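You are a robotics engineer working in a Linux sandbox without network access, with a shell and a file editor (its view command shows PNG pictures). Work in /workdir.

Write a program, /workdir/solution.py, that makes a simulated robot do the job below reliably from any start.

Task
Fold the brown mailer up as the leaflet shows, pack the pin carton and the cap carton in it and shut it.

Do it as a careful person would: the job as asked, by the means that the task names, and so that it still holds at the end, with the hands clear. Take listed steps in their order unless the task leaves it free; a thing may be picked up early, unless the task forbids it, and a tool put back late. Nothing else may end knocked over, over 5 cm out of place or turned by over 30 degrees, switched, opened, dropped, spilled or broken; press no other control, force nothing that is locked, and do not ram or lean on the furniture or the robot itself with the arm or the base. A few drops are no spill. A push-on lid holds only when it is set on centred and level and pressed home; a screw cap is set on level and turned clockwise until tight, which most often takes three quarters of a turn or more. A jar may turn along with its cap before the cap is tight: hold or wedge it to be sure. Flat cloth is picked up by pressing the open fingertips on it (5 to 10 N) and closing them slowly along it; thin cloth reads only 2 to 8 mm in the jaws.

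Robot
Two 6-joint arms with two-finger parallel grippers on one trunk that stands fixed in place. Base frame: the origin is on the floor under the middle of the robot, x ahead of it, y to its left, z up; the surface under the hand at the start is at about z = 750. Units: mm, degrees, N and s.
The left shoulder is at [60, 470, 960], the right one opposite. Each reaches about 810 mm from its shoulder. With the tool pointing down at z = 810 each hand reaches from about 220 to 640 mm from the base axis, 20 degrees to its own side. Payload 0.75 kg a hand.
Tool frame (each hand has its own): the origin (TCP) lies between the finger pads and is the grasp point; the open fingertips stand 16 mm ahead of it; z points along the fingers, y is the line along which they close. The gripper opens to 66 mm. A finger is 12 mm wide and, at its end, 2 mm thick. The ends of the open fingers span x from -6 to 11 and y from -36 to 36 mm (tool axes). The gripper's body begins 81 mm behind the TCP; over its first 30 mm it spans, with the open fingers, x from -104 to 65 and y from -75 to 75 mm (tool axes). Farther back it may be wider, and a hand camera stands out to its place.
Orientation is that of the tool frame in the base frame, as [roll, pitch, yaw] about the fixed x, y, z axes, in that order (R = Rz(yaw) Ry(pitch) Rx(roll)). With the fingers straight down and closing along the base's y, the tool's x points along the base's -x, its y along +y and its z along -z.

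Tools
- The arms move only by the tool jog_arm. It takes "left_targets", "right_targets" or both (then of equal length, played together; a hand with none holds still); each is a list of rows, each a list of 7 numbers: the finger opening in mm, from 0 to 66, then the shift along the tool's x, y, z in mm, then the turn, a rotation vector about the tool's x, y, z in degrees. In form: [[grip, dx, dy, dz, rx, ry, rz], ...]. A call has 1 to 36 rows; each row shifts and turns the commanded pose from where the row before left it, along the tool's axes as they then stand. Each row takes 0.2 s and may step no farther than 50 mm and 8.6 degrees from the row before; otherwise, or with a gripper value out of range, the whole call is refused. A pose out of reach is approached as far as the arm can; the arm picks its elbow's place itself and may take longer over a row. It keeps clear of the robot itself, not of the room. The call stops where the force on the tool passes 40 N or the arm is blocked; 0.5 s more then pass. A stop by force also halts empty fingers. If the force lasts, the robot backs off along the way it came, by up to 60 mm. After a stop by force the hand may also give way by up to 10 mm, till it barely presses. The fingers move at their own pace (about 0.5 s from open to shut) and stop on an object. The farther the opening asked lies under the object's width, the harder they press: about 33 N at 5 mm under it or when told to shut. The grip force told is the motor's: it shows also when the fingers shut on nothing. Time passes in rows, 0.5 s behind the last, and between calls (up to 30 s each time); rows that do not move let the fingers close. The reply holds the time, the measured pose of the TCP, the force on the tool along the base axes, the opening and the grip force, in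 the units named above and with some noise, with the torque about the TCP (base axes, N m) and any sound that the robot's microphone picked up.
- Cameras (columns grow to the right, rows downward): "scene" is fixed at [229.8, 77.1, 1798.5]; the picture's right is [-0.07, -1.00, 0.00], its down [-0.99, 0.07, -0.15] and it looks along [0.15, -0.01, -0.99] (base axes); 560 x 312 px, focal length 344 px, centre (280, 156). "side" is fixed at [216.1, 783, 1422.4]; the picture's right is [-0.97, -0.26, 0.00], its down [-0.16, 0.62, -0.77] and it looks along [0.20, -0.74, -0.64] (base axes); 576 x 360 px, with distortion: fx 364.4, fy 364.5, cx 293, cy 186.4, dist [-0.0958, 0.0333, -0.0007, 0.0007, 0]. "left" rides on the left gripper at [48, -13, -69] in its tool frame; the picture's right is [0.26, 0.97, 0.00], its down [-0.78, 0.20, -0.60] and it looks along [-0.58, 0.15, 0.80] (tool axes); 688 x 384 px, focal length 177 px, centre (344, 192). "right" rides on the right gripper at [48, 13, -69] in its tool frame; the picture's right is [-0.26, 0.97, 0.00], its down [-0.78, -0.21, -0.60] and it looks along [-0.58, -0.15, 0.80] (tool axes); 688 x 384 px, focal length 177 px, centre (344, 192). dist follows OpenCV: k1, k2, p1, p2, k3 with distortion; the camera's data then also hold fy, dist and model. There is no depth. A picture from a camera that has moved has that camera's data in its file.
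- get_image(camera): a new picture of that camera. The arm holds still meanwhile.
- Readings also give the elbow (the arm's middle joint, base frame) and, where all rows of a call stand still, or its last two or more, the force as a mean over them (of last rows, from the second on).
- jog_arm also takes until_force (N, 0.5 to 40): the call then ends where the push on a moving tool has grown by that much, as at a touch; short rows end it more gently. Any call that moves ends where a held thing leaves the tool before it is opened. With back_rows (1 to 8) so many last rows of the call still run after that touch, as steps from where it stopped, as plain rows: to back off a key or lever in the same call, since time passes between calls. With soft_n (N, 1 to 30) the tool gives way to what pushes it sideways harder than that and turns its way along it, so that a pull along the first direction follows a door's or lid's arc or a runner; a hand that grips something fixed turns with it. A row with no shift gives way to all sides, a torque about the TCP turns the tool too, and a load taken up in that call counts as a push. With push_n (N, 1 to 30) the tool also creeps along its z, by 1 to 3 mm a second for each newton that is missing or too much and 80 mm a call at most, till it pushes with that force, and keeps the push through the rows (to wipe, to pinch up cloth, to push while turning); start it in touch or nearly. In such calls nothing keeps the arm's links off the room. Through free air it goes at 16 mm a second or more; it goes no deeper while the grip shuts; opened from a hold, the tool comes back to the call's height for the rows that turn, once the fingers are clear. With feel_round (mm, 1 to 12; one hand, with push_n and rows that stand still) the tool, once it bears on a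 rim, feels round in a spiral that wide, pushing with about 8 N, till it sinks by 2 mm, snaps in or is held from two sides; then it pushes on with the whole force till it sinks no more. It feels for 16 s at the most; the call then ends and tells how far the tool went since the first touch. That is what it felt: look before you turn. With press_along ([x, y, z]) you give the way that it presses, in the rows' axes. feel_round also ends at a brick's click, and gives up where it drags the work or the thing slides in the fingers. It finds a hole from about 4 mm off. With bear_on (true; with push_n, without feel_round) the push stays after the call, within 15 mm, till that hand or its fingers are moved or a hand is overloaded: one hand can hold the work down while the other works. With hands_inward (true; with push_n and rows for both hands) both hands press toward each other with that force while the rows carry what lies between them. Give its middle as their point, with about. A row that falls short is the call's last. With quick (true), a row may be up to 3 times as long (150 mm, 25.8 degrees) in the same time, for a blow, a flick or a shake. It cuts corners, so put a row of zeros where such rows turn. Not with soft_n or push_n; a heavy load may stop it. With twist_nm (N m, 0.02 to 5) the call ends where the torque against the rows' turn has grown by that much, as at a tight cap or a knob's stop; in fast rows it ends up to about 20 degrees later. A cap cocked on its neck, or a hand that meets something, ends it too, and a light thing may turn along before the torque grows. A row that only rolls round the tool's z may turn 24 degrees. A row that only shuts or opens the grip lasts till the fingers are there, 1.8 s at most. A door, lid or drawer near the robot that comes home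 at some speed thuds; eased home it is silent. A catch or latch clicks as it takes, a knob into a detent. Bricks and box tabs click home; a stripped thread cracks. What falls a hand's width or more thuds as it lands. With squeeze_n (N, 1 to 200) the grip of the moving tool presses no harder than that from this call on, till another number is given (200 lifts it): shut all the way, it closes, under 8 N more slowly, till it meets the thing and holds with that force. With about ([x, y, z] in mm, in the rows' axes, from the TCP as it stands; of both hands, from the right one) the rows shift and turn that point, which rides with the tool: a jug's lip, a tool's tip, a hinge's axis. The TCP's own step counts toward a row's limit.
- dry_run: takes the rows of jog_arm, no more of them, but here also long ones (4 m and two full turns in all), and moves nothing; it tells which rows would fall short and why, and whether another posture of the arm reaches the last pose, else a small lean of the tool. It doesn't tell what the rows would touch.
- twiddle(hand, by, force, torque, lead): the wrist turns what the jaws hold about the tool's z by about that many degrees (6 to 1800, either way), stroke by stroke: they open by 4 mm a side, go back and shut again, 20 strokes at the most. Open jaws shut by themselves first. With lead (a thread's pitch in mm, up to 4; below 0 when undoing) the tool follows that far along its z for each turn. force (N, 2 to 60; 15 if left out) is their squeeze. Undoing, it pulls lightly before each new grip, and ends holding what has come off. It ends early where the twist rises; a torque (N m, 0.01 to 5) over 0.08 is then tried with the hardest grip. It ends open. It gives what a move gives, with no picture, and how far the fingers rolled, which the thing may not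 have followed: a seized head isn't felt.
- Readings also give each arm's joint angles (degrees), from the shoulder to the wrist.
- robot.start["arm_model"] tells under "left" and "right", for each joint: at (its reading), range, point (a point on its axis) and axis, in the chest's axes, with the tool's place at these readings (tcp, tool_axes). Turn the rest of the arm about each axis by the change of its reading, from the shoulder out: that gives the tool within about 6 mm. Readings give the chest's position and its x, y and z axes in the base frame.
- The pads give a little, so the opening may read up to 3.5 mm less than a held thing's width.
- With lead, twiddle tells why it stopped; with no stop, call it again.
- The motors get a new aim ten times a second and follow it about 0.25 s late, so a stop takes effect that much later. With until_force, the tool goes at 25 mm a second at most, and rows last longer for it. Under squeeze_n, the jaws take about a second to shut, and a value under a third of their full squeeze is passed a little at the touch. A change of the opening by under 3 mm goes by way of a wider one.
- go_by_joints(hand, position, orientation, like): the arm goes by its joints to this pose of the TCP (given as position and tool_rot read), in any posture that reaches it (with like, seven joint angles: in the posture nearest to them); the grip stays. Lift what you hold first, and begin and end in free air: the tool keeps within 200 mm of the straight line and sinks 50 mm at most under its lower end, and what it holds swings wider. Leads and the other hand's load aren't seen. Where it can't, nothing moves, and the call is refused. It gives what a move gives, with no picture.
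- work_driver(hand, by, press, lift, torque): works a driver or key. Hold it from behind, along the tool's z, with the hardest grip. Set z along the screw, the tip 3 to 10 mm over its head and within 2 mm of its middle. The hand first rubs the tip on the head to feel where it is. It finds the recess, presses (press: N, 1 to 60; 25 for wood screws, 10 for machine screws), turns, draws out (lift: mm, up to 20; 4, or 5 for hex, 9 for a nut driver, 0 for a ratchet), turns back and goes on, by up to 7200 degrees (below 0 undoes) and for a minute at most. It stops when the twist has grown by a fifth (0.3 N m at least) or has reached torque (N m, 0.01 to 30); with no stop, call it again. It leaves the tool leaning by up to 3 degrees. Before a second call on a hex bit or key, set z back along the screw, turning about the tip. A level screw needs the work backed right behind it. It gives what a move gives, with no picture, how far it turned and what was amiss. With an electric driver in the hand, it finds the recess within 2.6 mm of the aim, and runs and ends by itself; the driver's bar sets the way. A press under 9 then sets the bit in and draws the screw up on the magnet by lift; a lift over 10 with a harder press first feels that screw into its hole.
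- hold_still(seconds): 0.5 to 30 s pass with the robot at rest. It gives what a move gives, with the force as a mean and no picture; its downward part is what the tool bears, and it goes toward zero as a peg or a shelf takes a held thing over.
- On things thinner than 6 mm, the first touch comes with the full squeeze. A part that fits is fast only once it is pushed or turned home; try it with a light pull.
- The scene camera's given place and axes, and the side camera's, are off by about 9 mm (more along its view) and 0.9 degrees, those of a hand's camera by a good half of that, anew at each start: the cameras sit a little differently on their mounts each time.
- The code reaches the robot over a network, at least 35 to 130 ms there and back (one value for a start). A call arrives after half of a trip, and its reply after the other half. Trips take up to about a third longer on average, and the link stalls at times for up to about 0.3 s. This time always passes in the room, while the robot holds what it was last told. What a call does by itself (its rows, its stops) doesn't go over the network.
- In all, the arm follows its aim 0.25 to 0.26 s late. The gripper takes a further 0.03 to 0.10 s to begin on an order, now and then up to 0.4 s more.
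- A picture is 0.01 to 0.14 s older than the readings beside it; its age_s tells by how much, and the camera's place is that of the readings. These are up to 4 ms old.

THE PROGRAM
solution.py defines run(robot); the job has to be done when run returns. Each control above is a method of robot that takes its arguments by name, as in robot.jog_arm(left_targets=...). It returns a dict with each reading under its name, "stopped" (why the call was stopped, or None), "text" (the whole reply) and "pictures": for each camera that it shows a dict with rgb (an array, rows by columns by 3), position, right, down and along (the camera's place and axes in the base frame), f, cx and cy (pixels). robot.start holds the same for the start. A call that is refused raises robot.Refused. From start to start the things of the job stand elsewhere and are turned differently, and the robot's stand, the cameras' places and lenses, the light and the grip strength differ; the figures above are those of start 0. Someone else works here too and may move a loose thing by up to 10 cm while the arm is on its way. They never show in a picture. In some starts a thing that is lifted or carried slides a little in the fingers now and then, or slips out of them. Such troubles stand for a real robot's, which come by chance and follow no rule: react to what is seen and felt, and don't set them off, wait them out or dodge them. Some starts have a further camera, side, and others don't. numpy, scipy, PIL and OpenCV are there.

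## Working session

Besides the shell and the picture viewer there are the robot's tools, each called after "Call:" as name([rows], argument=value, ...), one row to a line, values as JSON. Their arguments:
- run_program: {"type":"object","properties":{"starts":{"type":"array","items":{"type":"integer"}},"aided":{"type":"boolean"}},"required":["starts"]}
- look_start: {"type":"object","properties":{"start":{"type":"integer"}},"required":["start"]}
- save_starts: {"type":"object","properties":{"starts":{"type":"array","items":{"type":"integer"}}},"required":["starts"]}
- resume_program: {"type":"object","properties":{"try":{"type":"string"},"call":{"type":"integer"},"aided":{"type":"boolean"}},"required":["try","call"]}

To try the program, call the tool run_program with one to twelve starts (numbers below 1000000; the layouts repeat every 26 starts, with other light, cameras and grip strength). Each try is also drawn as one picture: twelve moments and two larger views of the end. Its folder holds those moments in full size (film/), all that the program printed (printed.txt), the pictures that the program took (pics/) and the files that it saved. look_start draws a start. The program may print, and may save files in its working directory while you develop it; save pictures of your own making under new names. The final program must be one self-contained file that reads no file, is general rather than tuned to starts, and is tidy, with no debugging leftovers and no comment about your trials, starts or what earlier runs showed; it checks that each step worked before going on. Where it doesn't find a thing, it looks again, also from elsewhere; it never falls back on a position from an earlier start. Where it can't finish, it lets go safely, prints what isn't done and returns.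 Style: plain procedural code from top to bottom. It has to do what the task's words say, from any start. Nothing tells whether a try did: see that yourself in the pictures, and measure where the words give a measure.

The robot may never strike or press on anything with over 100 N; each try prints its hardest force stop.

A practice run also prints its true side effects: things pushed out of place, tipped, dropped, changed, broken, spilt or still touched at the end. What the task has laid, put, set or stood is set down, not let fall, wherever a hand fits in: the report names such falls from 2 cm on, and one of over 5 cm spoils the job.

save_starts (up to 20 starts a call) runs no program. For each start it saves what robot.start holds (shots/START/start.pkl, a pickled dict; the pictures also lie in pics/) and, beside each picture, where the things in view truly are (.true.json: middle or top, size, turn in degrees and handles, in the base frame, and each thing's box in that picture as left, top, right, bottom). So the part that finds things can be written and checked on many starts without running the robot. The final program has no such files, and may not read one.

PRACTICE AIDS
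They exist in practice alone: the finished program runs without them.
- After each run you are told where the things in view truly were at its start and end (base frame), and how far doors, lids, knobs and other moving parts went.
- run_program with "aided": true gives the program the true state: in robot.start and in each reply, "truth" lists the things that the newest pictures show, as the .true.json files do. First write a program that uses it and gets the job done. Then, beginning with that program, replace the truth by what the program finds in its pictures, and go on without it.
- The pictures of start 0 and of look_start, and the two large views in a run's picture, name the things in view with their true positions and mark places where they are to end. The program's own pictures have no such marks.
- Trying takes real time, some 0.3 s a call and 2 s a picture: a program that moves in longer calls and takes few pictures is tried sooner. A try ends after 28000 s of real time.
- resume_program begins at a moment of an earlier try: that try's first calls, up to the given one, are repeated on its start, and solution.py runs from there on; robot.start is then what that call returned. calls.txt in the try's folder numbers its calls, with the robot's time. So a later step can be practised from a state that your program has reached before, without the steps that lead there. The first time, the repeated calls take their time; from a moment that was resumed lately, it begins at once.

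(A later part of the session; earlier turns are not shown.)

```bash
cd /workdir && ./lg 67.10 4 5 'Lbe|Lfe|Ltop' | cut -c1-140; echo; ./lg 67.12 9 10 'Lbe|Lfe|Rbe|Rfe|Lout|Rout|Lin|Rin|Ltop|Rtop'; echo; ./lg 67.20 0 1; python3 - <<'E'
import glob,re
for d in sorted(glob.glob('/workdir/runs/067_*'))+sorted(glob.glob('/workdir/runs/066_*')):
    L=open(d+'/log.txt').read().split('\n')
    s=''
    for l in L:
        m=re.match(r'\d+ (38|94|150) ([lr])\((\S+) (\S+) (\S+)\) e\((\S+) (\S+) (\S+)\).*\[(\S+) (\S+) (\S+)',l)
        if m and int(m[3])>0:
            S=m[2].upper(); g=lambda k:int((re.search(r'\b'+k+r'=(-?\d+)',l) or [0,0])[1])
            s+=(' | %s[%s %s]'%(S,m[9],m[10]) if m[1]=='38' else '')+' %d/b%d'%(g(S+'be'),g('b'))
    print(d[14:].ljust(12),s)
E
```

```text
153 LOC s (419.2 9.8 2.7) sh0.97 {b=84 f=86 lid=3} [0 -2 1 y0]
155 LOC s (418.9 9.5 2.8) sh0.93 {b=84 f=86 lid=3} [0 -2 1 y0] b=86 f=84
158 pinch front wall l(-53 27 24) e(-0.3 1.5 -0.6) F(-1 1 0) g1.6 [-1 -1 2 y0] Rbe=-16 Rfe=-1 b=86 f=86
160 press l(-54 29 23) e(-1.2 3.4 -1.3) F(-1 -0 15) g2.1 [-2 0 1 y-1] Rbe=-16 Rfe=-1 b=86 f=84
164 LOC s+r (376.3 1.2 -0.4) sh0.91 {b=84 f=85 lid=4 Rbe=-10 Rfe=-8} [0 -1 2 y-1] Rbe=-16 Rfe=-1 b=86 f=84
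167 38 r(43 -114 18) e(3.6 -2.1 -0.7) F(2 -1 -1) [-9 6 2 y-4] Rbe=14 Rfe=-1 Rlidw=-2 b=86 f=87
168 94 r(38 -99 20) e(12.8 -10.6 -0.6) F(1 -3 1) [-9 7 2 y-4] Rbe=26 Rfe=-1 Rlidw=-2 b=96 f=87
169 150 r(52 -75 16) e(22.9 -20.2 -0.8) F(4 -6 2) [-9 7 3 y-4] Rbe=26 Rfe=-1 Rlidw=-2 Rout=-3 Rtop=2 b=101 f=87
!! fold in the right ears: the right back ear jams
169  [-9 7 3 y-4] Rbe=26 Rfe=-1 Rlidw=-2 Rout=-3 Rtop=2 b=101 f=87
178 LOC s (352.7 35.6 -22.3) sh0.94 {b=87 f=83 lid=5} [1 -1 1 y0] 
180 LOC s (352.8 35.4 -22.3) sh0.93 {b=88 f=83 lid=5} [1 -1 1 y0] b=91 f=84
183 pinch front wall l(-52 27 25) e(1.1 1.0 0.9) F(1 -0 0) g1.6 [1 -1 1 y0] Rbe=6 b=90 f=86
185 press l(-52 27 25) e(0.9 1.1 0.9) F(-0 -0 20) g2.0 [0 -1 2 y0] Rbe=6 b=88 f=85
189 LOC s+r (378.9 0.8 0.4) sh0.87 {b=85 f=85 lid=4 Rbe=-10 Rfe=-8} [-1 -2 2 y0] Rbe=6 b=88 f=84
192 38 r(43 -115 16) e(4.6 -3.3 -2.2) F(1 -1 -1) [-1 -2 2 y0] Rbe=31 Rlidw=-2 Rtop=1 b=88 f=85
193 94 r(29 -94 18) e(3.9 -5.5 -2.5) F(0 -2 1) [-1 -2 1 y0] Rbe=81 Rlidw=-2 Rtop=1 b=88 f=84
194 150 r(28 -55 14) e(-1.4 -0.6 -1.7) F(-1 -0 -0) [-1 -2 2 y0] Rbe=144 Rlidw=-2 Rtop=1 b=83 f=84
196 right back ear r(31 -223 119) e(0.3 1.3 -2.3) F(3 0 -1) [-1 -1 2 y0] Rbe=86 Rlidw=-2 Rtop=1 b=82 f=84
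199 38 r(-41 -112 14) e(-2.8 0.3 -1.6) F(-2 -2 -1) [-1 -1 2 y0] Rbe=86 Rfe=36 Rlidw=-2 Rtop=1 b=82 f=84
200 94 r(-23 -90 17) e(1.5 -1.7 -0.1) F(-1 -2 1) [-1 -1 2 y0] Rbe=86 Rfe=84 Rlidw=-2 Rtop=1 b=82 f=84
201 150 r(-26 -58 16) e(3.6 -3.9 -0.6) F(-2 -2 1) [-1 -1 2 y0] Rbe=86 Rfe=146 Rlidw=-2 b=82 f=84
203 right front ear r(-31 -224 116) e(-0.3 -0.4 -1.2) F(-0 -1 -1) [-1 -1 2 y0] Rbe=86 Rfe=86 b=82 f=84
206 LOC s+r (378.7 1.3 -0.2) sh0.92 {b=81 f=85 lid=2 Rbe=85 Rfe=85} [-1 -1 2 y0] Rbe=86 Rfe=86 b=82 f=84

340 LOC s (379.0 1.9 0.2) sh0.90 {b=88 f=89} [-1 3 1 y0] 
343 LOC s+r (379.1 1.8 -0.3) sh0.90 {b=88 f=90} [-1 3 1 y0] b=88 f=89
345 packed (-21 13 0) 0.33 [-1 3 1 y0] b=88 f=89
345 packed (3 32 0) 0.49 [-1 3 1 y0] b=88 f=89
347 seek (467 -312 138) 0.68 [-1 3 1 y0] 
349 sight (5 -4 2) 0.81 [-1 3 1 y0] b=88
351 sight (0 -1 0) 0.79 [-1 3 1 y0] b=88 f=89
353 grasp r(95 -318 6) e(0.5 0.7 0.1) F(1 -0 -0) g44.2 [-1 3 1 y0] b=88 f=89
354 lift r(93 -318 19) e(-1.6 0.0 -2.5) F(0 1 -1) g44.2 [-1 3 1 y0] b=88 f=89
356 LOC s (378.9 1.3 0.4) sh0.89 {b=88 f=90} [-1 4 1 y0] b=88 f=89
357 above r(-1 -35 80) e(-1.0 0.2 0.0) F(-1 -0 -1) g44.2 [-1 4 1 y0] b=88 f=89
358 held -0.5 0.53 [-1 4 1 y0] b=88 f=89
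359 down r(1 -33 11) e(1.0 1.0 1.6) F(0 1 0) g44.2 [-1 4 1 y0] b=88 f=89
360 open r(-1 -34 11) e(-0.4 0.0 1.1) F(0 -1 -0) [-3 -1 1 y1] b=88 f=89
362 out r(-30 -150 128) e(-0.0 0.4 -2.2) F(2 1 -1) [-3 -1 1 y1] b=88 f=89
365 LOC s+r (377.6 -3.8 0.5) sh0.90 {b=88 f=90} [-2 4 1 y0] b=88 f=89
367 packed (-3 -27 0) 0.46 [-2 4 1 y0] b=88 f=89
!! pack the cap carton: it is not seen in the box
367  [-2 4 1 y0] b=88 f=89
373 LOC s (377.2 -3.8 0.9) sh0.97 {b=88 f=88} [-1 4 1 y0] 
376 LOC s+r (377.7 -3.9 0.5) sh0.94 {b=88 f=90} [-2 4 1 y0] b=88 f=89
378 packed (-0 -27 0) 0.55 [-2 4 1 y0] b=88 f=89

29 LOC s (380.8 -95.7 -10.0) sh0.99 {} [-8 -1 1 y0] 
30 seek (311 249 96) 0.74 [-8 -1 1 y0] 
32 sight (1 4 0) 0.79 [-8 -1 1 y0] 
34 sight (0 0 0) 0.78 [-8 -1 1 y0] 
36 grasp l(-128 331 7) e(0.9 -0.6 1.3) F(0 1 0) g53.2 [-8 -1 1 y0] 
37 lift l(-129 331 19) e(-0.2 -0.2 -1.9) F(2 -1 -3) g53.2 [-8 -1 1 y0] 
!! move the pin carton aside: a carton slipped out of the fingers
38  [-8 -1 1 y0] 
44 LOC s (380.8 -95.7 -10.0) sh1.00 {} [-8 -1 1 y0] 
45 seek (332 252 96) 0.74 [-8 -1 1 y0] 
47 sight (1 3 0) 0.79 [-8 -1 1 y0] 
49 sight (0 -1 0) 0.78 [-8 -1 1 y0] 
51 grasp l(-108 336 7) e(0.3 -0.5 0.6) F(0 0 1) g53.7 [-8 -1 1 y0] 
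52 lift l(-109 336 19) e(-1.1 0.1 -1.7) F(1 -0 -3) g53.7 [-8 -1 1 y0] 
54 parked l(111 397 8) e(-0.8 -1.2 2.2) F(-4 0 1) g53.7 [-8 -1 1 y0] 
57 seek (557 276 90) 0.70 [-8 -1 1 y0] 
067_start1    | R[-14 10] 8/b85 51/b80 143/b78 | L[-2 2] 30/b84 81/b86 147/b81
067_start10   | R[-9 6] 14/b86 26/b96 26/b101 | R[-1 -2] 31/b88 81/b88 144/b83 | L[-1 -1] 30/b85 81/b88 145/b82
067_start12   | R[-2 3] 28/b85 80/b86 144/b81 | L[-2 3] 28/b84 78/b87 144/b81
067_start13   | R[-5 2] 29/b85 78/b89 143/b82 | L[-5 2] 29/b85 76/b88 143/b79
067_start14   | R[-10 3] 28/b87 78/b88 142/b82 | L[-8 2] 28/b85 78/b89 147/b80
067_start17   | R[-2 6] 26/b85 72/b86 143/b82 | L[-2 7] 29/b85 79/b88 149/b79
067_start18   | R[-1 -1] 30/b86 77/b92 143/b80 | L[-2 -2] 30/b84 81/b86 147/b81
067_start20   | R[-7 0] 29/b85 76/b87 144/b81 | L[-7 0] 27/b82 75/b84 149/b80
067_start22   | R[2 1] 30/b86 80/b87 143/b82 | L[3 2] 27/b84 72/b85 146/b80
067_start3    | R[2 -6] 31/b85 80/b85 142/b82 | L[2 -5] 28/b81 75/b76 138/b81
067_start5    | R[-4 1] 30/b86 77/b87 146/b81 | L[-3 1] 29/b82 78/b86 144/b81
067_start7    | R[-4 5] 28/b86 78/b89 142/b82 | L[-3 4] 28/b85 79/b84 144/b81
066_start0    | R[-4 2] 30/b86 74/b89 147/b82 | L[-3 1] 29/b91 79/b93 143/b83
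066_start11   | R[-1 -2] 28/b86 79/b88 146/b83 | L[-2 -2] 27/b90 77/b90 144/b83
066_start14   | R[-7 3] 30/b87 78/b90 143/b83 | L[-7 2] 28/b91 80/b93 147/b83
066_start15   | R[-12 7] 7/b85 42/b92 55/b93 | L[1 -3] 30/b86 78/b90 142/b82
066_start16   | R[2 -8] 31/b86 81/b88 146/b80 | L[1 -8] 24/b90 68/b93 144/b82
066_start19   | R[-2 -1] 28/b86 74/b88 142/b83 | L[-2 -1] 31/b93 83/b93 141/b84
066_start2    | R[0 -1] 32/b87 81/b87 144/b82 | L[-1 -1] 26/b91 75/b93 143/b83
066_start21   | R[-3 -2] 31/b86 81/b89 146/b82 | L[-3 -2] 29/b90 79/b93 145/b82
066_start4    | R[2 3] 29/b86 80/b88 144/b81 | L[1 3] 26/b90 75/b91 143/b84
066_start6    | R[5 0] 30/b88 76/b88 142/b84 | L[5 0] 30/b92 81/b92 141/b83
066_start8    | R[-4 -2] 30/b87 78/b88 142/b83 | L[-4 -2] 26/b91 72/b93 143/b83
066_start9    | R[0 -3] 33/b86 82/b88 145/b83 | L[-1 -3] 26/b91 65/b91 144/b82
```

```bash
cd /workdir; ls; wc -l src/*.py; cat mk.sh; cat src/a_core.py
```

```text
__pycache__
lg
mk.sh
pics
runs
shots
solution.py
src
src_062
src_064
src_066
src_067
start0
tools
view
  311 src/a_core.py
  358 src/b_see.py
  417 src/c_fold.py
  208 src/d_pack.py
  156 src/e_shut.py
   67 src/f_main.py
   90 src/z_dev.py
 1607 total
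#!/bin/bash
cat /workdir/src/[a-y]_*.py /workdir/src/z_dev.py - > /workdir/solution.py; python3 -m py_compile /workdir/solution.py
import re

import numpy as np
import cv2
from scipy.ndimage import map_coordinates
from scipy.optimize import least_squares
from scipy.spatial.transform import Rotation

# ---------------------------------------------------------------- the arms

TABLE = 750.0
UPPER_ARM, FOREARM, HAND = 305.9, 300.0, 199.8
SIDE = {'left': 1, 'right': -1}
OTHER = {'left': 'right', 'right': 'left'}
GIVE = np.array([1.2, 0.22, 0.23, 4.0, 1.2, 4.0])           # degrees a joint yields per N m
GRIPPER = np.array([(x, side * y, z) for x, y, z in ((-25, 60, -50), (28, 60, -50), (-20, 76, -72), (22, 76, -72), (65, 22, -72),
                                                     (-110, 22, -93)) for side in (1, -1)], float)
UP = np.array([0.0, 0.0, 1.0])
STATE = {}


class Trouble(Exception):
    """A step did not work."""


def turn(vector):
    return Rotation.from_rotvec(np.array(vector, float), degrees=True).as_matrix()


def turn_of(matrix):
    return Rotation.from_matrix(matrix).as_rotvec(degrees=True)


def heading(degrees):
    return np.array([np.cos(np.radians(degrees)), np.sin(np.radians(degrees)), 0.0])


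def shoulder(hand):
    return np.array([60.0, 470.0 * SIDE[hand], 960.0])


def forward(hand, q):
    """TCP pose at the joint angles q, with a point on each joint's axis and the axis itself."""
    waist = turn([0, 0, q[0]])
    elbow = shoulder(hand) + UPPER_ARM * (waist @ turn([0, q[1] + 11.31 - 90, 0]))[:, 0]
    fore = waist @ turn([0, q[1] + q[2] - 90, 0])
    wrist = elbow + FOREARM * fore[:, 0]
    rolled = fore @ turn([q[3], 0, 0])
    end = rolled @ turn([0, q[4], 0]) @ turn([q[5], 0, 0])
    points = np.array([shoulder(hand), shoulder(hand), elbow, wrist, wrist, wrist])
    axes = np.array([UP, waist[:, 1], waist[:, 1], fore[:, 0], rolled[:, 1], end[:, 0]])
    return wrist + HAND * end[:, 0], np.stack([-end[:, 2], end[:, 1], end[:, 0]], 1), points, axes


def inverse(hand, position, rotation):
    """Joint angles for a TCP pose, elbow up and wrist bent down."""
    wrist = position - HAND * rotation[:, 2] - shoulder(hand)
    reach = min(np.linalg.norm(wrist), UPPER_ARM + FOREARM - 0.01)
    rise = np.degrees(np.arctan2(wrist[2], np.hypot(wrist[0], wrist[1])))
    upper = rise + np.degrees(np.arccos((UPPER_ARM ** 2 + reach ** 2 - FOREARM ** 2) / (2 * UPPER_ARM * reach)))
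    lower = rise - np.degrees(np.arccos((FOREARM ** 2 + reach ** 2 - UPPER_ARM ** 2) / (2 * FOREARM * reach)))
    waist = np.degrees(np.arctan2(wrist[1], wrist[0]))
    m = (turn([0, 0, waist]) @ turn([0, -lower, 0])).T @ np.stack([rotation[:, 2], rotation[:, 1], -rotation[:, 0]], 1)
    bends = np.degrees([np.arctan2(m[1, 0], -m[2, 0]), np.arccos(np.clip(m[0, 0], -1, 1)), np.arctan2(m[0, 1], m[0, 2])])
    return np.array([waist, 90 - 11.31 - upper, upper + 11.31 - lower, *bends])


def slack(hand, q):
    """How far each joint sags from its aim under the arm's weight, and how far it trails when moving, in degrees."""
    position, _, points, axes = forward(hand, q)
    elbow, wrist = points[2], points[3]
    weights = [(7.8, (points[0] + elbow) / 2), (7.4, (elbow + wrist) / 2), (7.8, (wrist + position) / 2 - 15 * axes[5])]
    at_shoulder, at_elbow = (sum(weight * np.cross(UP, centre - points[joint]) @ axes[joint] / 1000
                                 for weight, centre in weights[joint - 1:]) for joint in (1, 2))
    return (np.array([0, 0.171 * at_shoulder, 0.15 * at_elbow, 0, 0.05, 0]),
            np.array([0.25, 0.1 * at_shoulder, 0.15 * at_elbow, 0.12, 0.12, 0.3]))


def comfortable(q):
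    return q[1] < 68 and 22 < q[2] < 172 and abs(q[3]) < 168 and 10 < q[4] < 120 and abs(q[5]) < 168


def within_reach(hand, point, rotation):
    """Whether a fingertip pose of the base frame is easy on the joints and keeps the gripper clear of the robot's own stand."""
    q = inverse(hand, point - rotation @ fingertip(0, 0), rotation)
    position, axes = forward(hand, q - STATE[hand]['offsets'])[:2]
    corners = position + GRIPPER @ axes.T
    return (comfortable(q) and q[2] > 36 and 17 < q[4] < 112 and abs(q[5]) < 155
            and np.linalg.norm(np.maximum(corners[:, ::2] - (180, 865), 0), axis=1).min() > 25)


def read_pose(hand):
    reply = STATE['reply']
    return np.array(reply[hand + '_position']), Rotation.from_euler('xyz', reply[hand + '_tool_rot'], degrees=True).as_matrix()


def true_joints(hand):
    return inverse(hand, *read_pose(hand)) + STATE[hand]['offsets']


def to_base(point, box=None):
    x, y, yaw = STATE['box'] if box is None else box
    return np.array([x, y, TABLE]) + turn([0, 0, yaw]) @ np.array(point, float)


def to_box(point):
    x, y, yaw = STATE['box']
    return turn([0, 0, -yaw]) @ (np.array(point, float) - [x, y, TABLE])


def box_axes():
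    return turn([0, 0, STATE['box'][2]])


def tilted(towards, lean, camera=180):
    """Tool orientation in the mailer's axes: camera towards one heading, then the body leaning towards another."""
    x = heading(camera)
    return turn(lean * heading(towards + 90)) @ np.stack([x, np.cross(x, UP), -UP], 1)


def own(hand, towards, lean, camera):
    """A tool orientation given for the left hand, mirrored for the right one."""
    return tilted(SIDE[hand] * towards, lean, SIDE[hand] * camera)


def fingertip(finger, grip):
    """The end of one finger (finger is +1 or -1 along the tool's y), or the point between both (0), in tool axes."""
    return np.array([3.0, finger * (grip / 2 + 1), 16.0])


def where(hand, finger=0):
    """Where a fingertip is now, in the mailer's frame."""
    position, rotation = forward(hand, true_joints(hand))[:2]
    return to_box(position + rotation @ fingertip(finger, STATE['reply'][hand + '_grip_width']))


def opening(hand):
    return STATE['reply'][hand + '_grip_width']


def send(control, **arguments):
    try:
        reply = STATE['reply'] = getattr(STATE['robot'], control)(**arguments)
    except STATE['robot'].Refused as refusal:
        raise Trouble('%s was refused: %s' % (control, refusal))
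    if 'heard: click' in reply['text']:
        STATE['locked'].add(STATE['locking'])
    return reply


def require(condition, complaint):
    if not condition:
        raise Trouble(complaint)


def aim_again(hand, aim):
    """Set a hand's commanded pose outright; after a stop the robot has put it wherever the hand was."""
    q = inverse(hand, *aim)
    flip = -SIDE[hand]
    return not send('go_by_joints', hand=hand, position=aim[0].tolist(),
                    orientation=Rotation.from_matrix(aim[1]).as_euler('xyz', degrees=True).tolist(),
                    like=[float(v) for v in (flip * q[0], q[1], 0, q[2], flip * q[3], q[4], flip * q[5])])['stopped']


def take_aim():
    """Make sure of both hands' commanded poses, from which all rows count."""
    for hand in SIDE:
        require(any(aim_again(hand, STATE[hand]['aim']) for _ in range(3)), 'the %s arm is blocked' % hand)


def note_stop():
    """After a stop the robot aims at where its hands are."""
    for hand in SIDE:
        STATE[hand].update(aim=read_pose(hand), goal=forward(hand, true_joints(hand))[:2], push=np.zeros(3))


def play(paths):
    """Send one arm, or both together, through lists of (joint angles, finger opening)."""
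    rows = {hand: [] for hand in paths}
    aims = [{hand: STATE[hand]['aim'] for hand in SIDE}]
    for stations in zip(*paths.values()):
        steps = {}
        for hand, (q, grip) in zip(paths, stations):
            position, rotation = forward(hand, q)[:2]
            steps[hand] = (grip, position - aims[-1][hand][0], turn_of(aims[-1][hand][1].T @ rotation))
        parts = 1 + int(max(max(np.linalg.norm(shift) / 48, np.linalg.norm(twist) / 8.4) for _, shift, twist in steps.values()))
        for _ in range(parts):
            aims.append(dict(aims[-1]))
            for hand, (grip, shift, twist) in steps.items():
                position, rotation = aims[-1][hand]
                rows[hand].append([float(v) for v in (grip, *(rotation.T @ shift / parts), *(twist / parts))])
                aims[-1][hand] = (position + shift / parts, rotation @ turn(twist / parts))
    done = 0
    try:
        while done < len(aims) - 1:
            reply = send('jog_arm', **{hand + '_targets': rows[hand][done:done + 36] for hand in paths})
            if 'left the tool' in (reply['stopped'] or ''):
                require(not any(STATE[hand]['holds'] == 'carton' for hand in paths), 'a carton slipped out of the fingers')
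                done += int(re.search(r'row (\d+)', reply['stopped']).group(1))
                tell('lost', list(paths)[0])
                require(any(all(aim_again(hand, aims[done][hand]) for hand in SIDE) for _ in range(5)), 'the arms did not go on')
            else:
                require(not reply['stopped'], reply['stopped'])
                require('out of reach' not in reply['text'], 'a pose was out of reach')
                done += 36
    except Trouble:
        note_stop()
        raise
    for hand in paths:
        STATE[hand]['aim'] = aims[-1][hand]


def jump(hand, point, rotation, finger=0, grip=None):
    """Go by the joints, through free air, to put a fingertip at a point of the mailer's frame."""
    arm = STATE[hand]
    grip = arm['grip'] if grip is None else grip
    rotation = box_axes() @ rotation
    position = to_base(point) - rotation @ fingertip(finger, grip)
    q = inverse(hand, position, rotation)
    DEVHOOK(hand, q, None)
    require(comfortable(q), 'the %s hand cannot reach there' % hand)
    first, last = inverse(hand, *arm['aim']), q - arm['offsets'] - slack(hand, q)[0]
    count = int(max(np.linalg.norm(position - arm['goal'][0]) / 40, np.linalg.norm(last - first) / 7.5)) + 2
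    arm.update(goal=(position, rotation), grip=grip, push=np.zeros(3))
    play({hand: [(each, grip) for each in np.linspace(first, last, count + 1)[1:]]})


def way(point=None, rotation=None, grip=None, push=None):
    """A waypoint in the mailer's frame; what is left out stays as it was. push is the force to exert there."""
    return point, rotation, grip, push


def plan(hand, ways, finger=0, pace=20.0):
    """The path that leads a fingertip through the waypoints, pace mm a row, making up for the joints' sag, friction and give."""
    arm = STATE[hand]
    position, rotation = arm['goal']
    grip, push = arm['grip'], arm['push']
    stations = []
    for point, new_rotation, new_grip, new_push in ways:
        start = position + rotation @ fingertip(finger, grip)
        shift = np.zeros(3) if point is None else to_base(point) - start
        twist = np.zeros(3) if new_rotation is None else turn_of(box_axes() @ new_rotation @ rotation.T)
        widen = 0 if new_grip is None else new_grip - grip
        more = np.zeros(3) if new_push is None else box_axes() @ np.array(new_push, float) - push
        count = int(np.ceil(max(np.linalg.norm(shift) / pace, np.linalg.norm(twist) / min(6, pace / 1.5),
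                                np.linalg.norm(more) / 4, abs(widen) / (pace if finger else 30), 0.1)))
        for share in np.arange(1, count + 1) / count:
            turned = turn(share * twist) @ rotation
            tip = start + share * shift
            width = float(np.clip(grip + share * widen, 0, 66))
            stations.append((tip - turned @ fingertip(finger, width), turned, width, push + share * more, tip))
        position, rotation, grip, push = stations[-1][:4]
    DEVHOOK(hand, stations, finger)
    before = inverse(hand, *arm['goal']) if arm['push'].any() else true_joints(hand)
    drive = np.zeros(6)
    path = []
    for position, rotation, grip, push, tip in stations:
        q = inverse(hand, position, rotation)
        require(comfortable(q), 'the %s hand cannot reach there' % hand)
        points, axes = forward(hand, q)[2:]
        drive = np.clip(drive + (q - before) / 0.12, -1, 1)
        sag, trail = slack(hand, q)
        settled = q - arm['offsets'] - sag + GIVE * (np.cross(tip - points, push) * axes).sum(1) / 1000
        path.append((settled + drive * trail, grip))
        before = q
    arm.update(goal=(position, rotation), grip=grip, push=push)
    return path + [path[-1], (settled, grip)]


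def move(hand, ways, finger=0, pace=20.0):
    play({hand: plan(hand, ways, finger, pace)})


def lag(hand):
    """How far the fingertips are from where they were sent, in the mailer's axes."""
    position, rotation = STATE[hand]['goal']
    return where(hand) - to_box(position + rotation @ fingertip(0, 0))


def backwards(hand):
    return -box_axes().T @ STATE[hand]['goal'][1][:, 2]


def pause(seconds):
    send('hold_still', seconds=seconds)


def rest(hand):
    """Take a hand up and out to its own side, where it hides nothing."""
    point = np.array([300.0, 520 * SIDE[hand], TABLE + 230])
    if np.linalg.norm(to_base(where(hand)) - point) > 50:
        jump(hand, to_box(point), box_axes().T @ tilted(0, 0))


def release(hand):
    """Open the fingers a little and draw them back along their own line."""
    STATE[hand]['holds'] = None
    move(hand, [way(push=np.zeros(3)), way(grip=min(66, opening(hand) + 26)), way(), way(where(hand) + 75 * backwards(hand)),
                way(where(hand) + 130 * backwards(hand))])


def wake(robot):
    STATE.clear()
    STATE.update(robot=robot, reply=robot.start, box=np.zeros(3), angles={}, locking=None, locked=set())
    for hand in SIDE:
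        picture = robot.start['pictures'][hand]
        position, rotation = read_pose(hand)
        axes = np.stack([picture['right'], picture['down'], picture['along']], 1)
        STATE[hand] = dict(offsets=np.zeros(6), mount=np.zeros(6), aim=(position, rotation), goal=(position, rotation), grip=66.0,
                           push=np.zeros(3), holds=None,
                           camera=(rotation.T @ (np.array(picture['position']) - position), rotation.T @ axes))
```

```bash
cd /workdir; cat src/c_fold.py
```

```text
# ---------------------------------------------------------------- handling the card

HOME = np.array([378.0, 0.0, 0.0])                          # where both arms reach all of the box


def on_flap(crease, outwards, radius, degrees, behind=0.0):
    """A point of a flap that is hinged on the table at crease and lay towards outwards; behind is off its outer face."""
    return np.array([*crease, CARD / 2]) + swing(outwards, degrees, radius, -behind)


def swing(outwards, degrees, along=0.0, across=0.0):
    """A vector given along a rising flap, from its crease outwards, and across it, the way it folds."""
    out, cos, sin = heading(outwards), np.cos(np.radians(degrees)), np.sin(np.radians(degrees))
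    return along * (cos * out + sin * UP) + across * (cos * UP - sin * out)


def on_panel(panel, point, angles, behind=0.0):
    """Where a point of the flat blank is at these fold angles; behind is off the panel's outer face."""
    rotation, origin = panel_poses(angles)[panel]
    return rotation @ [*point, -behind] + origin


def handle(panel, point, inwards, angles, flip=1):
    """The pose of a hand that pinches a panel at a point of the flat blank, fingers pointing towards inwards."""
    rotation, origin = panel_poses(angles)[panel]
    along = heading(inwards)
    return rotation @ [*point, CARD / 2] + origin, rotation @ np.stack([np.cross(flip * UP, along), flip * UP, along], 1)


def hold(hand, spot, rotation, force):
    """Press the fingertips on the card, so that it stays put while the other hand folds."""
    spot = np.array([*spot, CARD])
    move(hand, [way(spot + 10 * UP - 25 * rotation[:, 2], rotation, 0)], pace=35)
    move(hand, [way(spot + 8 * UP)], pace=12)
    move(hand, [way(spot, push=-force * UP)], pace=3); tell('hold', hand)


def let_go(hand, rise=70):
    move(hand, [way(push=np.zeros(3)), way(where(hand) + 10 * UP), way(where(hand) + 10 * UP + rise * backwards(hand))], pace=15)


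def pin_floor(hand):
    rotation = own(hand, 92, 46, 180)
    jump(hand, (15, 170 * SIDE[hand], 95), rotation, grip=0)
    move(hand, [way((20, 120 * SIDE[hand], 45), rotation)], pace=30)
    hold(hand, (21, 67 * SIDE[hand]), rotation, 15)


def pin_side(hand):
    rotation = own(hand, 90, 46, 180)
    jump(hand, (0, 190 * SIDE[hand], 90), rotation, grip=0)
    hold(hand, (0, 131 * SIDE[hand]), rotation, 19)


def pinch(hand, panel):
    move(hand, [way(grip=12), way(grip=0), way(), way()], pace=10); tell('pinch ' + panel, hand)
    require(opening(hand) > 1, 'the %s is not in the fingers' % panel)


def drag(goal, tolerance):
    """Press both hands on the flat blank, either side of its middle, and slide it over the table to goal = (x, y, yaw)."""
    spots = {hand: np.array([80, 105 * side, CARD]) for hand, side in SIDE.items()}
    postures = [(65, 18, 180), (85, 33, 180), (115, 28, 180), (100, 40, 180)]
    for _ in range(3):
        if np.abs((STATE['box'] - goal) / tolerance).max() < 1:
            return
        leans = {}
        for hand in SIDE:
            easy = [each for each in (own(hand, *posture) for posture in postures)
                    if all(within_reach(hand, to_base(spots[hand] + rise * UP, box), each)
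                           for box in np.linspace(STATE['box'], goal, 5) for rise in (0, 40))]
            require(easy, 'the mailer lies out of reach')
            leans[hand] = easy[0]
            jump(hand, spots[hand] + (0, 50 * SIDE[hand], 110), box_axes().T @ leans[hand], grip=0)
        check_place()
        for hand in SIDE:
            hold(hand, spots[hand][:2], box_axes().T @ leans[hand], 10)
        touched = {hand: where(hand) for hand in SIDE}
        boxes = np.linspace(STATE['box'], goal, 3 + int(np.linalg.norm((STATE['box'] - goal) * (1, 1, 2.4)) / 7))
        paths, pulls = {}, {}
        for hand in SIDE:
            points = np.array([to_box(to_base(spots[hand], box)) for box in boxes])
            pulls[hand] = [4.2 * step / np.linalg.norm(step) - 10 * UP for step in np.diff(points, axis=0)]
            paths[hand] = plan(hand, [way(push=pulls[hand][0])] + [way(point, push=pull) for point, pull in zip(points[1:], pulls[hand])])
        play(paths)
        STATE['box'] = np.array(goal, float); tell('dragged', 'left'); tell('', 'right')
        short = {hand: np.clip(touched[hand] - where(hand), -15, 15) * (1, 1, 0) for hand in SIDE}
        play({hand: plan(hand, [way(spots[hand] + share * short[hand]) for share in (0.4, 0.8, 1.2)] + [way(), way()]
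                         + [way(spots[hand], push=-10 * UP)], pace=30) for hand in SIDE}); tell('dragged', 'left'); tell('', 'right')
        for hand in SIDE:
            let_go(hand, 90)
            jump(hand, (0, 280 * SIDE[hand], 170), own(hand, 90, 30, 180))
        locate()
    require(np.abs((STATE['box'] - goal) / tolerance).max() < 1.6, 'the mailer did not slide into place')


def lid_grasp(hand, back=0):
    """The pose that pinches the upright lid from the side, or holds it leaning back by so many degrees."""
    angles = {**STATE['angles'], 'back wall': angle('back wall') - back}
    return handle('lid', (160, 58 * SIDE[hand]), -108 * SIDE[hand], angles, SIDE[hand])


def pinch_lid(hand):
    point, rotation = lid_grasp(hand)
    jump(hand, point - 170 * rotation[:, 2], rotation, grip=50)
    check_place()
    move(hand, [way(*lid_grasp(hand))], pace=20)
    pinch(hand, 'lid')


def leave_lid(hand):
    move(hand, [way(grip=50), way(), way(where(hand) + 170 * backwards(hand))], pace=20)


def slide_by_lid(goal, tolerance):
    """Slide the mailer by its upright lid to goal = (x, y, yaw)."""
    for _ in range(3):
        if np.abs((STATE['box'] - goal) / tolerance).max() < 1:
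            return
        hand = 'left' if STATE['box'][1] > -40 else 'right'
        pinch_lid(hand)
        STATE['box'] = np.array(goal, float)
        point, rotation = lid_grasp(hand)
        move(hand, [way(point + UP, rotation)], pace=9); tell('slid', hand)
        leave_lid(hand)
        locate()
    require(np.abs((STATE['box'] - goal) / tolerance).max() < 1.6, 'the mailer did not slide into place')


def peel(hand, crease, outwards, length, rotation, force):
    """Bend a flat flap up a little: the lower fingertip slides along the table, leans on its edge and lifts it by friction."""
    out = heading(outwards)
    finger = -1 if rotation[2, 1] > 0 else 1
    edge = on_flap(crease, outwards, length + 1, 0)
    move(hand, [way(edge + 10 * out + 30 * UP, rotation, 66)], finger, pace=35)
    move(hand, [way(edge + 10 * out + 6 * UP)], finger, pace=12)
    move(hand, [way(edge + 9 * out - UP, push=-3 * UP)], finger, pace=3); tell('down', hand, finger)
    bias = (where(hand, finger) - edge)[2] * UP
    move(hand, [way(edge + bias, push=-3 * UP - 2.5 * out), way(push=-2.5 * UP - (force + 1.5) * out)], finger, pace=3); tell('edge', hand, finger)
    bias += np.clip((where(hand, finger) - edge) @ out, -4, 4) * out
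    move(hand, [way(edge + bias), way(edge + bias + 4 * UP, push=-force * out)], finger, pace=1)
    move(hand, [way(on_flap(crease, outwards, length + 1, each) + bias, push=swing(outwards, each, -force, 1))
                for each in range(8, 49, 4)], finger, pace=2.5); tell('peel', hand, finger)
    pause(2)
    move(hand, [way(push=np.zeros(3)), way(on_flap(crease, outwards, length + 18, 36))], finger, pace=10); tell('set', hand, finger)


# ---------------------------------------------------------------- the back and front walls

def swing_back_wall():
    """The right hand takes the lid by its wing and swings lid and back wall far over; card keeps only part of a fold.

    On the way it bends the wing straight again, so that the side flap can pass it later."""
    def grasp(degrees, inwards):
        angles = {'back wall': degrees, 'lid': np.interp(degrees, [50, 130], [0, -8]),
                  'right wing': np.interp(degrees, [0, 70, 85], [45, 0, -14])}
        return handle('right wing', (170, -87), inwards, angles, -1)

    jump('left', (150, 60, 110), tilted(90, 40))
    jump('right', (173, -150, 110), tilted(-90, 35), -1)
    check_place()
    hold('left', (168, 20), tilted(90, 40), 18)
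    peel('right', (175, -76.9), -90, 49.5, tilted(-90, 35), 7)
    move('right', [way((160, -170, 90))], -1)
    point, rotation = grasp(0, 80)
    jump('right', (160, -170, 90), rotation, 1)
    move('right', [way((168, -143, 8))], 1, pace=15)
    move('right', [way((168, -138, 2)), way((170, -105, 2)), way((170, -95, 4)), way((170, -86, 7))], 1, pace=5); tell('under', 'right', 1)
    require(np.linalg.norm(lag('right')) < 15, 'the wing did not come up')
    move('right', [way(grip=10)], 1, pace=7)
    move('right', [way(point, rotation, 0), way(), way()], pace=5); tell('clamp', 'right')
    require(opening('right') > 1, 'the wing is not in the fingers')
    let_go('left')
    pin_side('left')
    move('right', [way(*grasp(each, 80)) for each in range(5, 26, 5)]
         + [way(grip=10), way(), way(), way(*grasp(30, 110)), way(grip=0), way(), way()]
         + [way(*grasp(each, 110), push=swing(0, each, 0, each / 70)) for each in range(35, 136, 5)], pace=11); tell('140', 'right')
    pause(6)
    move('right', [way(*grasp(each, 110), push=np.zeros(3)) for each in range(130, 76, -5)] + [way(grip=40), way((60, -190, 160))], pace=15); tell('back', 'right')
    STATE['angles'].update({'back wall': 72, 'right wing': 0})


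def behind_back_wall(hand, degrees, b=66, behind=4, rise=0, force=0):
    """The waypoint at which the shut fingers bear on the back wall from behind, just under the lid."""
    towards, lean = (np.interp(degrees, [80, 105, 140], values) for values in ([58, 48, 40], [61, 48, 30]))
    point = on_panel('back wall', (102, SIDE[hand] * b), {'back wall': degrees}, behind) + rise * UP
    return way(point, own(hand, towards, lean, 172), 0, swing(0, degrees, 0, force))


def get_behind_back_wall(hand):
    start = min(angle('back wall'), 78)
    jump(hand, (20, 240 * SIDE[hand], 130), own(hand, 70, 50, 180), grip=0)
    move(hand, [behind_back_wall(hand, start, *each) for each in ((190, 18, 30), (120, 16), (66, 12))], pace=25); tell('behind', hand)
    return start


def leave_back_wall(hand):
    move(hand, [behind_back_wall(hand, 82, *each) for each in ((66, 12), (130, 18), (200, 20, 50))], pace=15); tell('back', hand)


def press_back_wall():
    """Press the back wall over from behind, farther than the lid can lever it."""
    start = get_behind_back_wall('right')
    move('right', [behind_back_wall('right', each, force=each / 100) for each in np.linspace(start, 139, 11)], pace=6); tell('140', 'right')
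    move('right', [way(where('right') + swing(0, 140, 0, 10), push=swing(0, 158, 0, 14))], pace=3); tell('147', 'right')
    pause(18)
    move('right', [behind_back_wall('right', each) for each in range(140, 85, -6)], pace=15)
    leave_back_wall('right')
    STATE['angles'].update({'back wall': 86, 'left back ear': -10, 'right back ear': -10})


def prop_back_wall(hand):
    """Nudge the back wall upright; a fold that has been pushed open stays slack until then."""
    get_behind_back_wall(hand)
    move(hand, [behind_back_wall(hand, 84), behind_back_wall(hand, 94, force=1)], pace=4); tell('prop', hand)
    move(hand, [behind_back_wall(hand, 82)], pace=2)
    leave_back_wall(hand)
    STATE['angles']['back wall'] = 87


def raise_back_wall():
    stands = [one_of('back wall', 0, 20, 40, 55, 70, 80, 88)]
    locate(None, stands)
    if angle('back wall') < 30:
        STATE['angles'] = {}
        drag((max(326, STATE['first x'] - 50), 0, 0), (10, 14, 4))
        swing_back_wall()
    else:
        pin_side('left')
    locate('right', stands)
    require(angle('back wall') > 30, 'the back wall did not come up')
    press_back_wall()
    locate('right', stands)
    require(angle('back wall') > 78, 'the back wall springs back too far')
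    let_go('left')


def wedge_front_wall():
    """Tip the mailer back by its lid, put the right hand's lower fingertip under the front wall and pin the floor down again."""
    rotation = tilted(180, 24, -90)
    pinch_lid('left')
    jump('right', (-110, -150, 130), rotation, 1, 66)
    move('right', [way((-120, 24, 85))], 1, pace=40)
    move('left', [way(*lid_grasp('left', each)) for each in range(5, 36, 5)], pace=6); tell('tipped', 'left')
    move('right', [way((-120, 24, 35)), way((-114, 24, 17)), way((-92, 24, 13))], 1, pace=8); tell('under', 'right', 1)
    move('left', [way(*lid_grasp('left', each)) for each in range(30, 4, -5)], pace=5); tell('lowered', 'left')
    leave_lid('left')
    pin_floor('left')


def swing_front_wall():
    crease = (-51.5, 24)

    def at(degrees, force):
        radius, lean, grip = (np.interp(degrees, [20, 40, 70, 115], values)
                              for values in ([42, 43, 47, 47], [24, 30, 38, 50], [66, 66, 55, 26]))
        return way(on_flap(crease, 180, radius, degrees), tilted(180, lean, -90), grip, swing(180, degrees, 0, force))

    move('right', [at(each, each / 70) for each in range(20, 46, 5)], 1, pace=5); tell('45', 'right', 1)
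    move('right', [at(each, each / 70) for each in range(50, 141, 5)] + [at(146, 9)], 1, pace=7); tell('140', 'right', 1)
    pause(14)
    move('right', [at(140, 0), way(on_flap(crease, 180, 52, 115, 2), grip=50), way(on_flap(crease, 180, 60, 80, 6), grip=66),
                   way((-90, 10, 110)), way((-80, -150, 140))], 1, pace=12); tell('front', 'right', 1)


def raise_front_wall():
    stands = [one_of('front wall', 0, 25, 45, 60, 75, 87)]
    locate(None, stands)
    slide_by_lid((416, 5, 0), (9, 15, 5))
    locate('right', stands)
    wedge_front_wall()
    swing_front_wall()
    locate('right', stands)
    require(angle('front wall') > 78, 'the front wall does not stand')
    STATE['angles'].update({'left front ear': -8, 'right front ear': -8})
    let_go('left', 130)
    rest('left')


# ---------------------------------------------------------------- the ears and the side walls

def press_down(hand, force, home):
    """With a wall in the fingers: slide the box home if it has strayed, and press it on the table."""
    if np.abs((STATE['box'] - home) / (10, 12, 3.5)).max() > 1:
        position, rotation = STATE[hand]['goal']
        point, rotation = to_box(position + rotation @ fingertip(0, 0)), box_axes().T @ rotation
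        STATE['box'] = home
        move(hand, [way(point, rotation)], pace=7)
    move(hand, [way(push=-force * UP)]); tell('press', hand)


def front_wall_grasp(hand, degrees):
    point, rotation = handle('front wall', (-88, 34 * SIDE[hand]), -32 * SIDE[hand], {'front wall': degrees}, SIDE[hand])
    return point + 16 * rotation[:, 2], rotation


def clamp_front_wall(hand, degrees):
    """Pinch the front wall from above and press it down, which holds the box and leaves its inside free."""
    if STATE[hand]['holds'] != 'front wall':
        free_hand(OTHER[hand])
        locate()
        point, rotation = front_wall_grasp(hand, 86)
        jump(hand, point - 146 * rotation[:, 2] - (10, 0, 0), rotation, grip=50)
        check_place()
        move(hand, [way(point - 86 * rotation[:, 2] - (6, 0, 0), rotation)], pace=30)
        move(hand, [way(point)], pace=15)
        pinch(hand, 'front wall')
        STATE[hand]['holds'] = 'front wall'
        press_down(hand, 19, HOME)
    move(hand, [way(*front_wall_grasp(hand, degrees))], pace=2)
    STATE['angles']['front wall'] = degrees


def free_hand(hand):
    if STATE[hand]['holds']:
        release(hand)
    rest(hand)


def fold_ear(hand, end):
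    panel, side = hand + ' %s ear' % end, SIDE[hand]

    def at(degrees, behind=4, shift=(0, 0, 0)):
        radius = np.interp(degrees, [30, 80, 110, 145], [31, 26, 30, 38])
        spot = (51.5 + np.interp(degrees, [-10, 60, 150], [10, 19, 13]) if end == 'back' else -65, side * (84.8 + radius))
        towards = np.interp(degrees, [0, 60], [78, 106])
        rotation = own(hand, towards, 54, towards - 3) if end == 'back' else own(hand, np.interp(degrees, [0, 60], [98, 90]), 47, 195)
        return way(on_panel(panel, spot, {**STATE['angles'], panel: degrees}, behind) + np.array(shift) * [1, side, 1], rotation, 0)

    jump(hand, *at(-20, 30, (0, 120, 90))[:2], grip=0)
    move(hand, [at(-20, 30, (0, 80, 45)), at(-20, 30, (0, 40, 8)), at(-20, 30, (0, 9, 0))], pace=30)
    for first in range(-18, 120, 56):
        move(hand, [at(each) for each in range(first, first + 57, 8)], pace=7); tell('%d' % (first + 56), hand)
        require(np.linalg.norm(lag(hand)) < 17, 'the %s jams' % panel)
    STATE['angles'][panel] = 85
    pause(7)
    move(hand, [at(125, 6), at(105, 7), at(85, 8), at(76, 12, (0, 12, 2)), at(76, 12, (0, 80, 55)), at(76, 12, (0, 120, 100))], pace=12); tell(panel, hand)


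def fold_ears(hand):
    ears = [hand + ' back ear', hand + ' front ear']
    clamp_front_wall(OTHER[hand], 86)
    locate(hand)
    if angle('back wall') < 75:
        prop_back_wall(hand)
    for end, ear in zip(('back', 'front'), ears):
        if angle(ear) < 50:
            fold_ear(hand, end)
    locate(hand, [one_of(ear, 85, 10, -10) for ear in ears])
    require(all(angle(ear) > 50 for ear in ears), 'an ear still stands out')


def side_wall(hand, outer, top, inner):
    return {hand + ' outer wall': outer, hand + ' wall top': top, hand + ' inner wall': inner}


def side_wall_way(hand, b, z, lean, tilt, grip):
    """A waypoint of the fingertip that bears on the side flap; once the wall is up, the other one goes down outside it."""
    return way((tilt / 4, SIDE[hand] * b, z), turn([0, -tilt, 0]) @ own(hand, 90, lean, 180), grip)


def lift_side_wall(hand):
    """Get the fingertips under the side flap and push it up and over the ears."""
    side = SIDE[hand]
    jump(hand, (-22, 260 * side, 110), own(hand, 90, 33, 180), grip=66)
    for _ in range(2):
        peel(hand, (-26, 152 * side), 90 * side, 58, own(hand, 90, 30, 180), 5)
    move(hand, [way((-10, 230 * side, 40), own(hand, 90, 44, 180), 0), way((-10, 224 * side, 6))], -side, pace=15)
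    move(hand, [way((-8, 220 * side, 2.5)), way((0, 201 * side, 2.5))], -side, pace=4); tell('low', hand, -side)
    move(hand, [side_wall_way(hand, *each) for each in ((200, 6, 46, 0, 0), (189, 35, 46, 0, 0), (162, 67, 46, 0, 0), (118, 84, 48, 0, 0),
                                                        (89, 78, 48, 0, 55), (75, 70, 48, 0, 50), (52, 66, 35, 6, 45))], -side, pace=7); tell('over', hand, -side)
    require(np.linalg.norm(lag(hand)) < 16, 'the side flap caught on something')
    choose([take('scene'), take(hand)], [side_wall(hand, 90, 50, 30), side_wall(hand, 0, 0, 0)])
    require(angle(hand + ' outer wall') > 0, 'the side flap did not come up')


def lock_side_wall(hand):
    """Comb the inner wall down, pinch both and rock the hand: outwards lifts the tab over the floor, inwards presses it into its slot."""
    side = SIDE[hand]

    def at(lean, width, grip=0, height=24):
        return way((11, side * (89.5 - width / 2), height), turn([-side * lean, 0, 0]) @ turn([0, -36, 0]) @ tilted(0, 0), grip)

    STATE['locking'] = hand
    for each in ((54, 54, 27, 14, 38), (60, 42, 20, 22, 30), (67, 34, 11, 31, 21)):
        move(hand, [side_wall_way(hand, *each)], -side, pace=5); tell('comb', hand, -side)
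    move(hand, [at(6, 28, 28, 26), at(0, 24, 24)], pace=5)
    move(hand, [way(grip=0), way(), way(), way()], pace=30); tell('pinch', hand)
    for out, back in ((5, -7), (10, -10), (12, -12)):
        move(hand, [at(out, 13)], pace=3); tell('out', hand)
        if opening(hand) < 14:
            move(hand, [at(0, 10), at(back, 10)], pace=3); tell('in', hand)
        if hand in STATE['locked']:
            break
    move(hand, [at(0, 10), at(0, 10, 30), at(5, 10, 30, 55), at(18, 6, 30, 78), way((-15, side * 150, 130))], pace=15); tell('locked', hand)


def roll_side_wall(hand):
    stands = [[side_wall(hand, *each) for each in ((88, 82, 98), (80, 45, 100), (55, 35, 40), (50, 5, 3), (25, 10, 15), (0, 0, 0))],
              one_of(hand + ' wing', 0, 20, 45, 75)]
    clamp_front_wall(OTHER[hand], 91)
    locate(hand, stands)
    if angle(hand + ' outer wall') < 70:
        STATE['locked'].discard(hand)
        if angle('back wall') < 87 and not STATE['locked']:
            prop_back_wall(hand)
        lift_side_wall(hand)
    elif hand not in STATE['locked']:
        point, rotation, grip, _ = side_wall_way(hand, 54, 54, 27, 14, 38)
        jump(hand, (-25, 130 * SIDE[hand], 130), rotation, -SIDE[hand], grip)
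        move(hand, [way(point + 30 * UP)], -SIDE[hand])
    if hand not in STATE['locked']:
        lock_side_wall(hand)
        locate(hand, stands)
    require(hand in STATE['locked'] and angle(hand + ' outer wall') > 70, 'its tab did not click home')
    STATE['angles'].update(side_wall(hand, 90, 82, 98))
```

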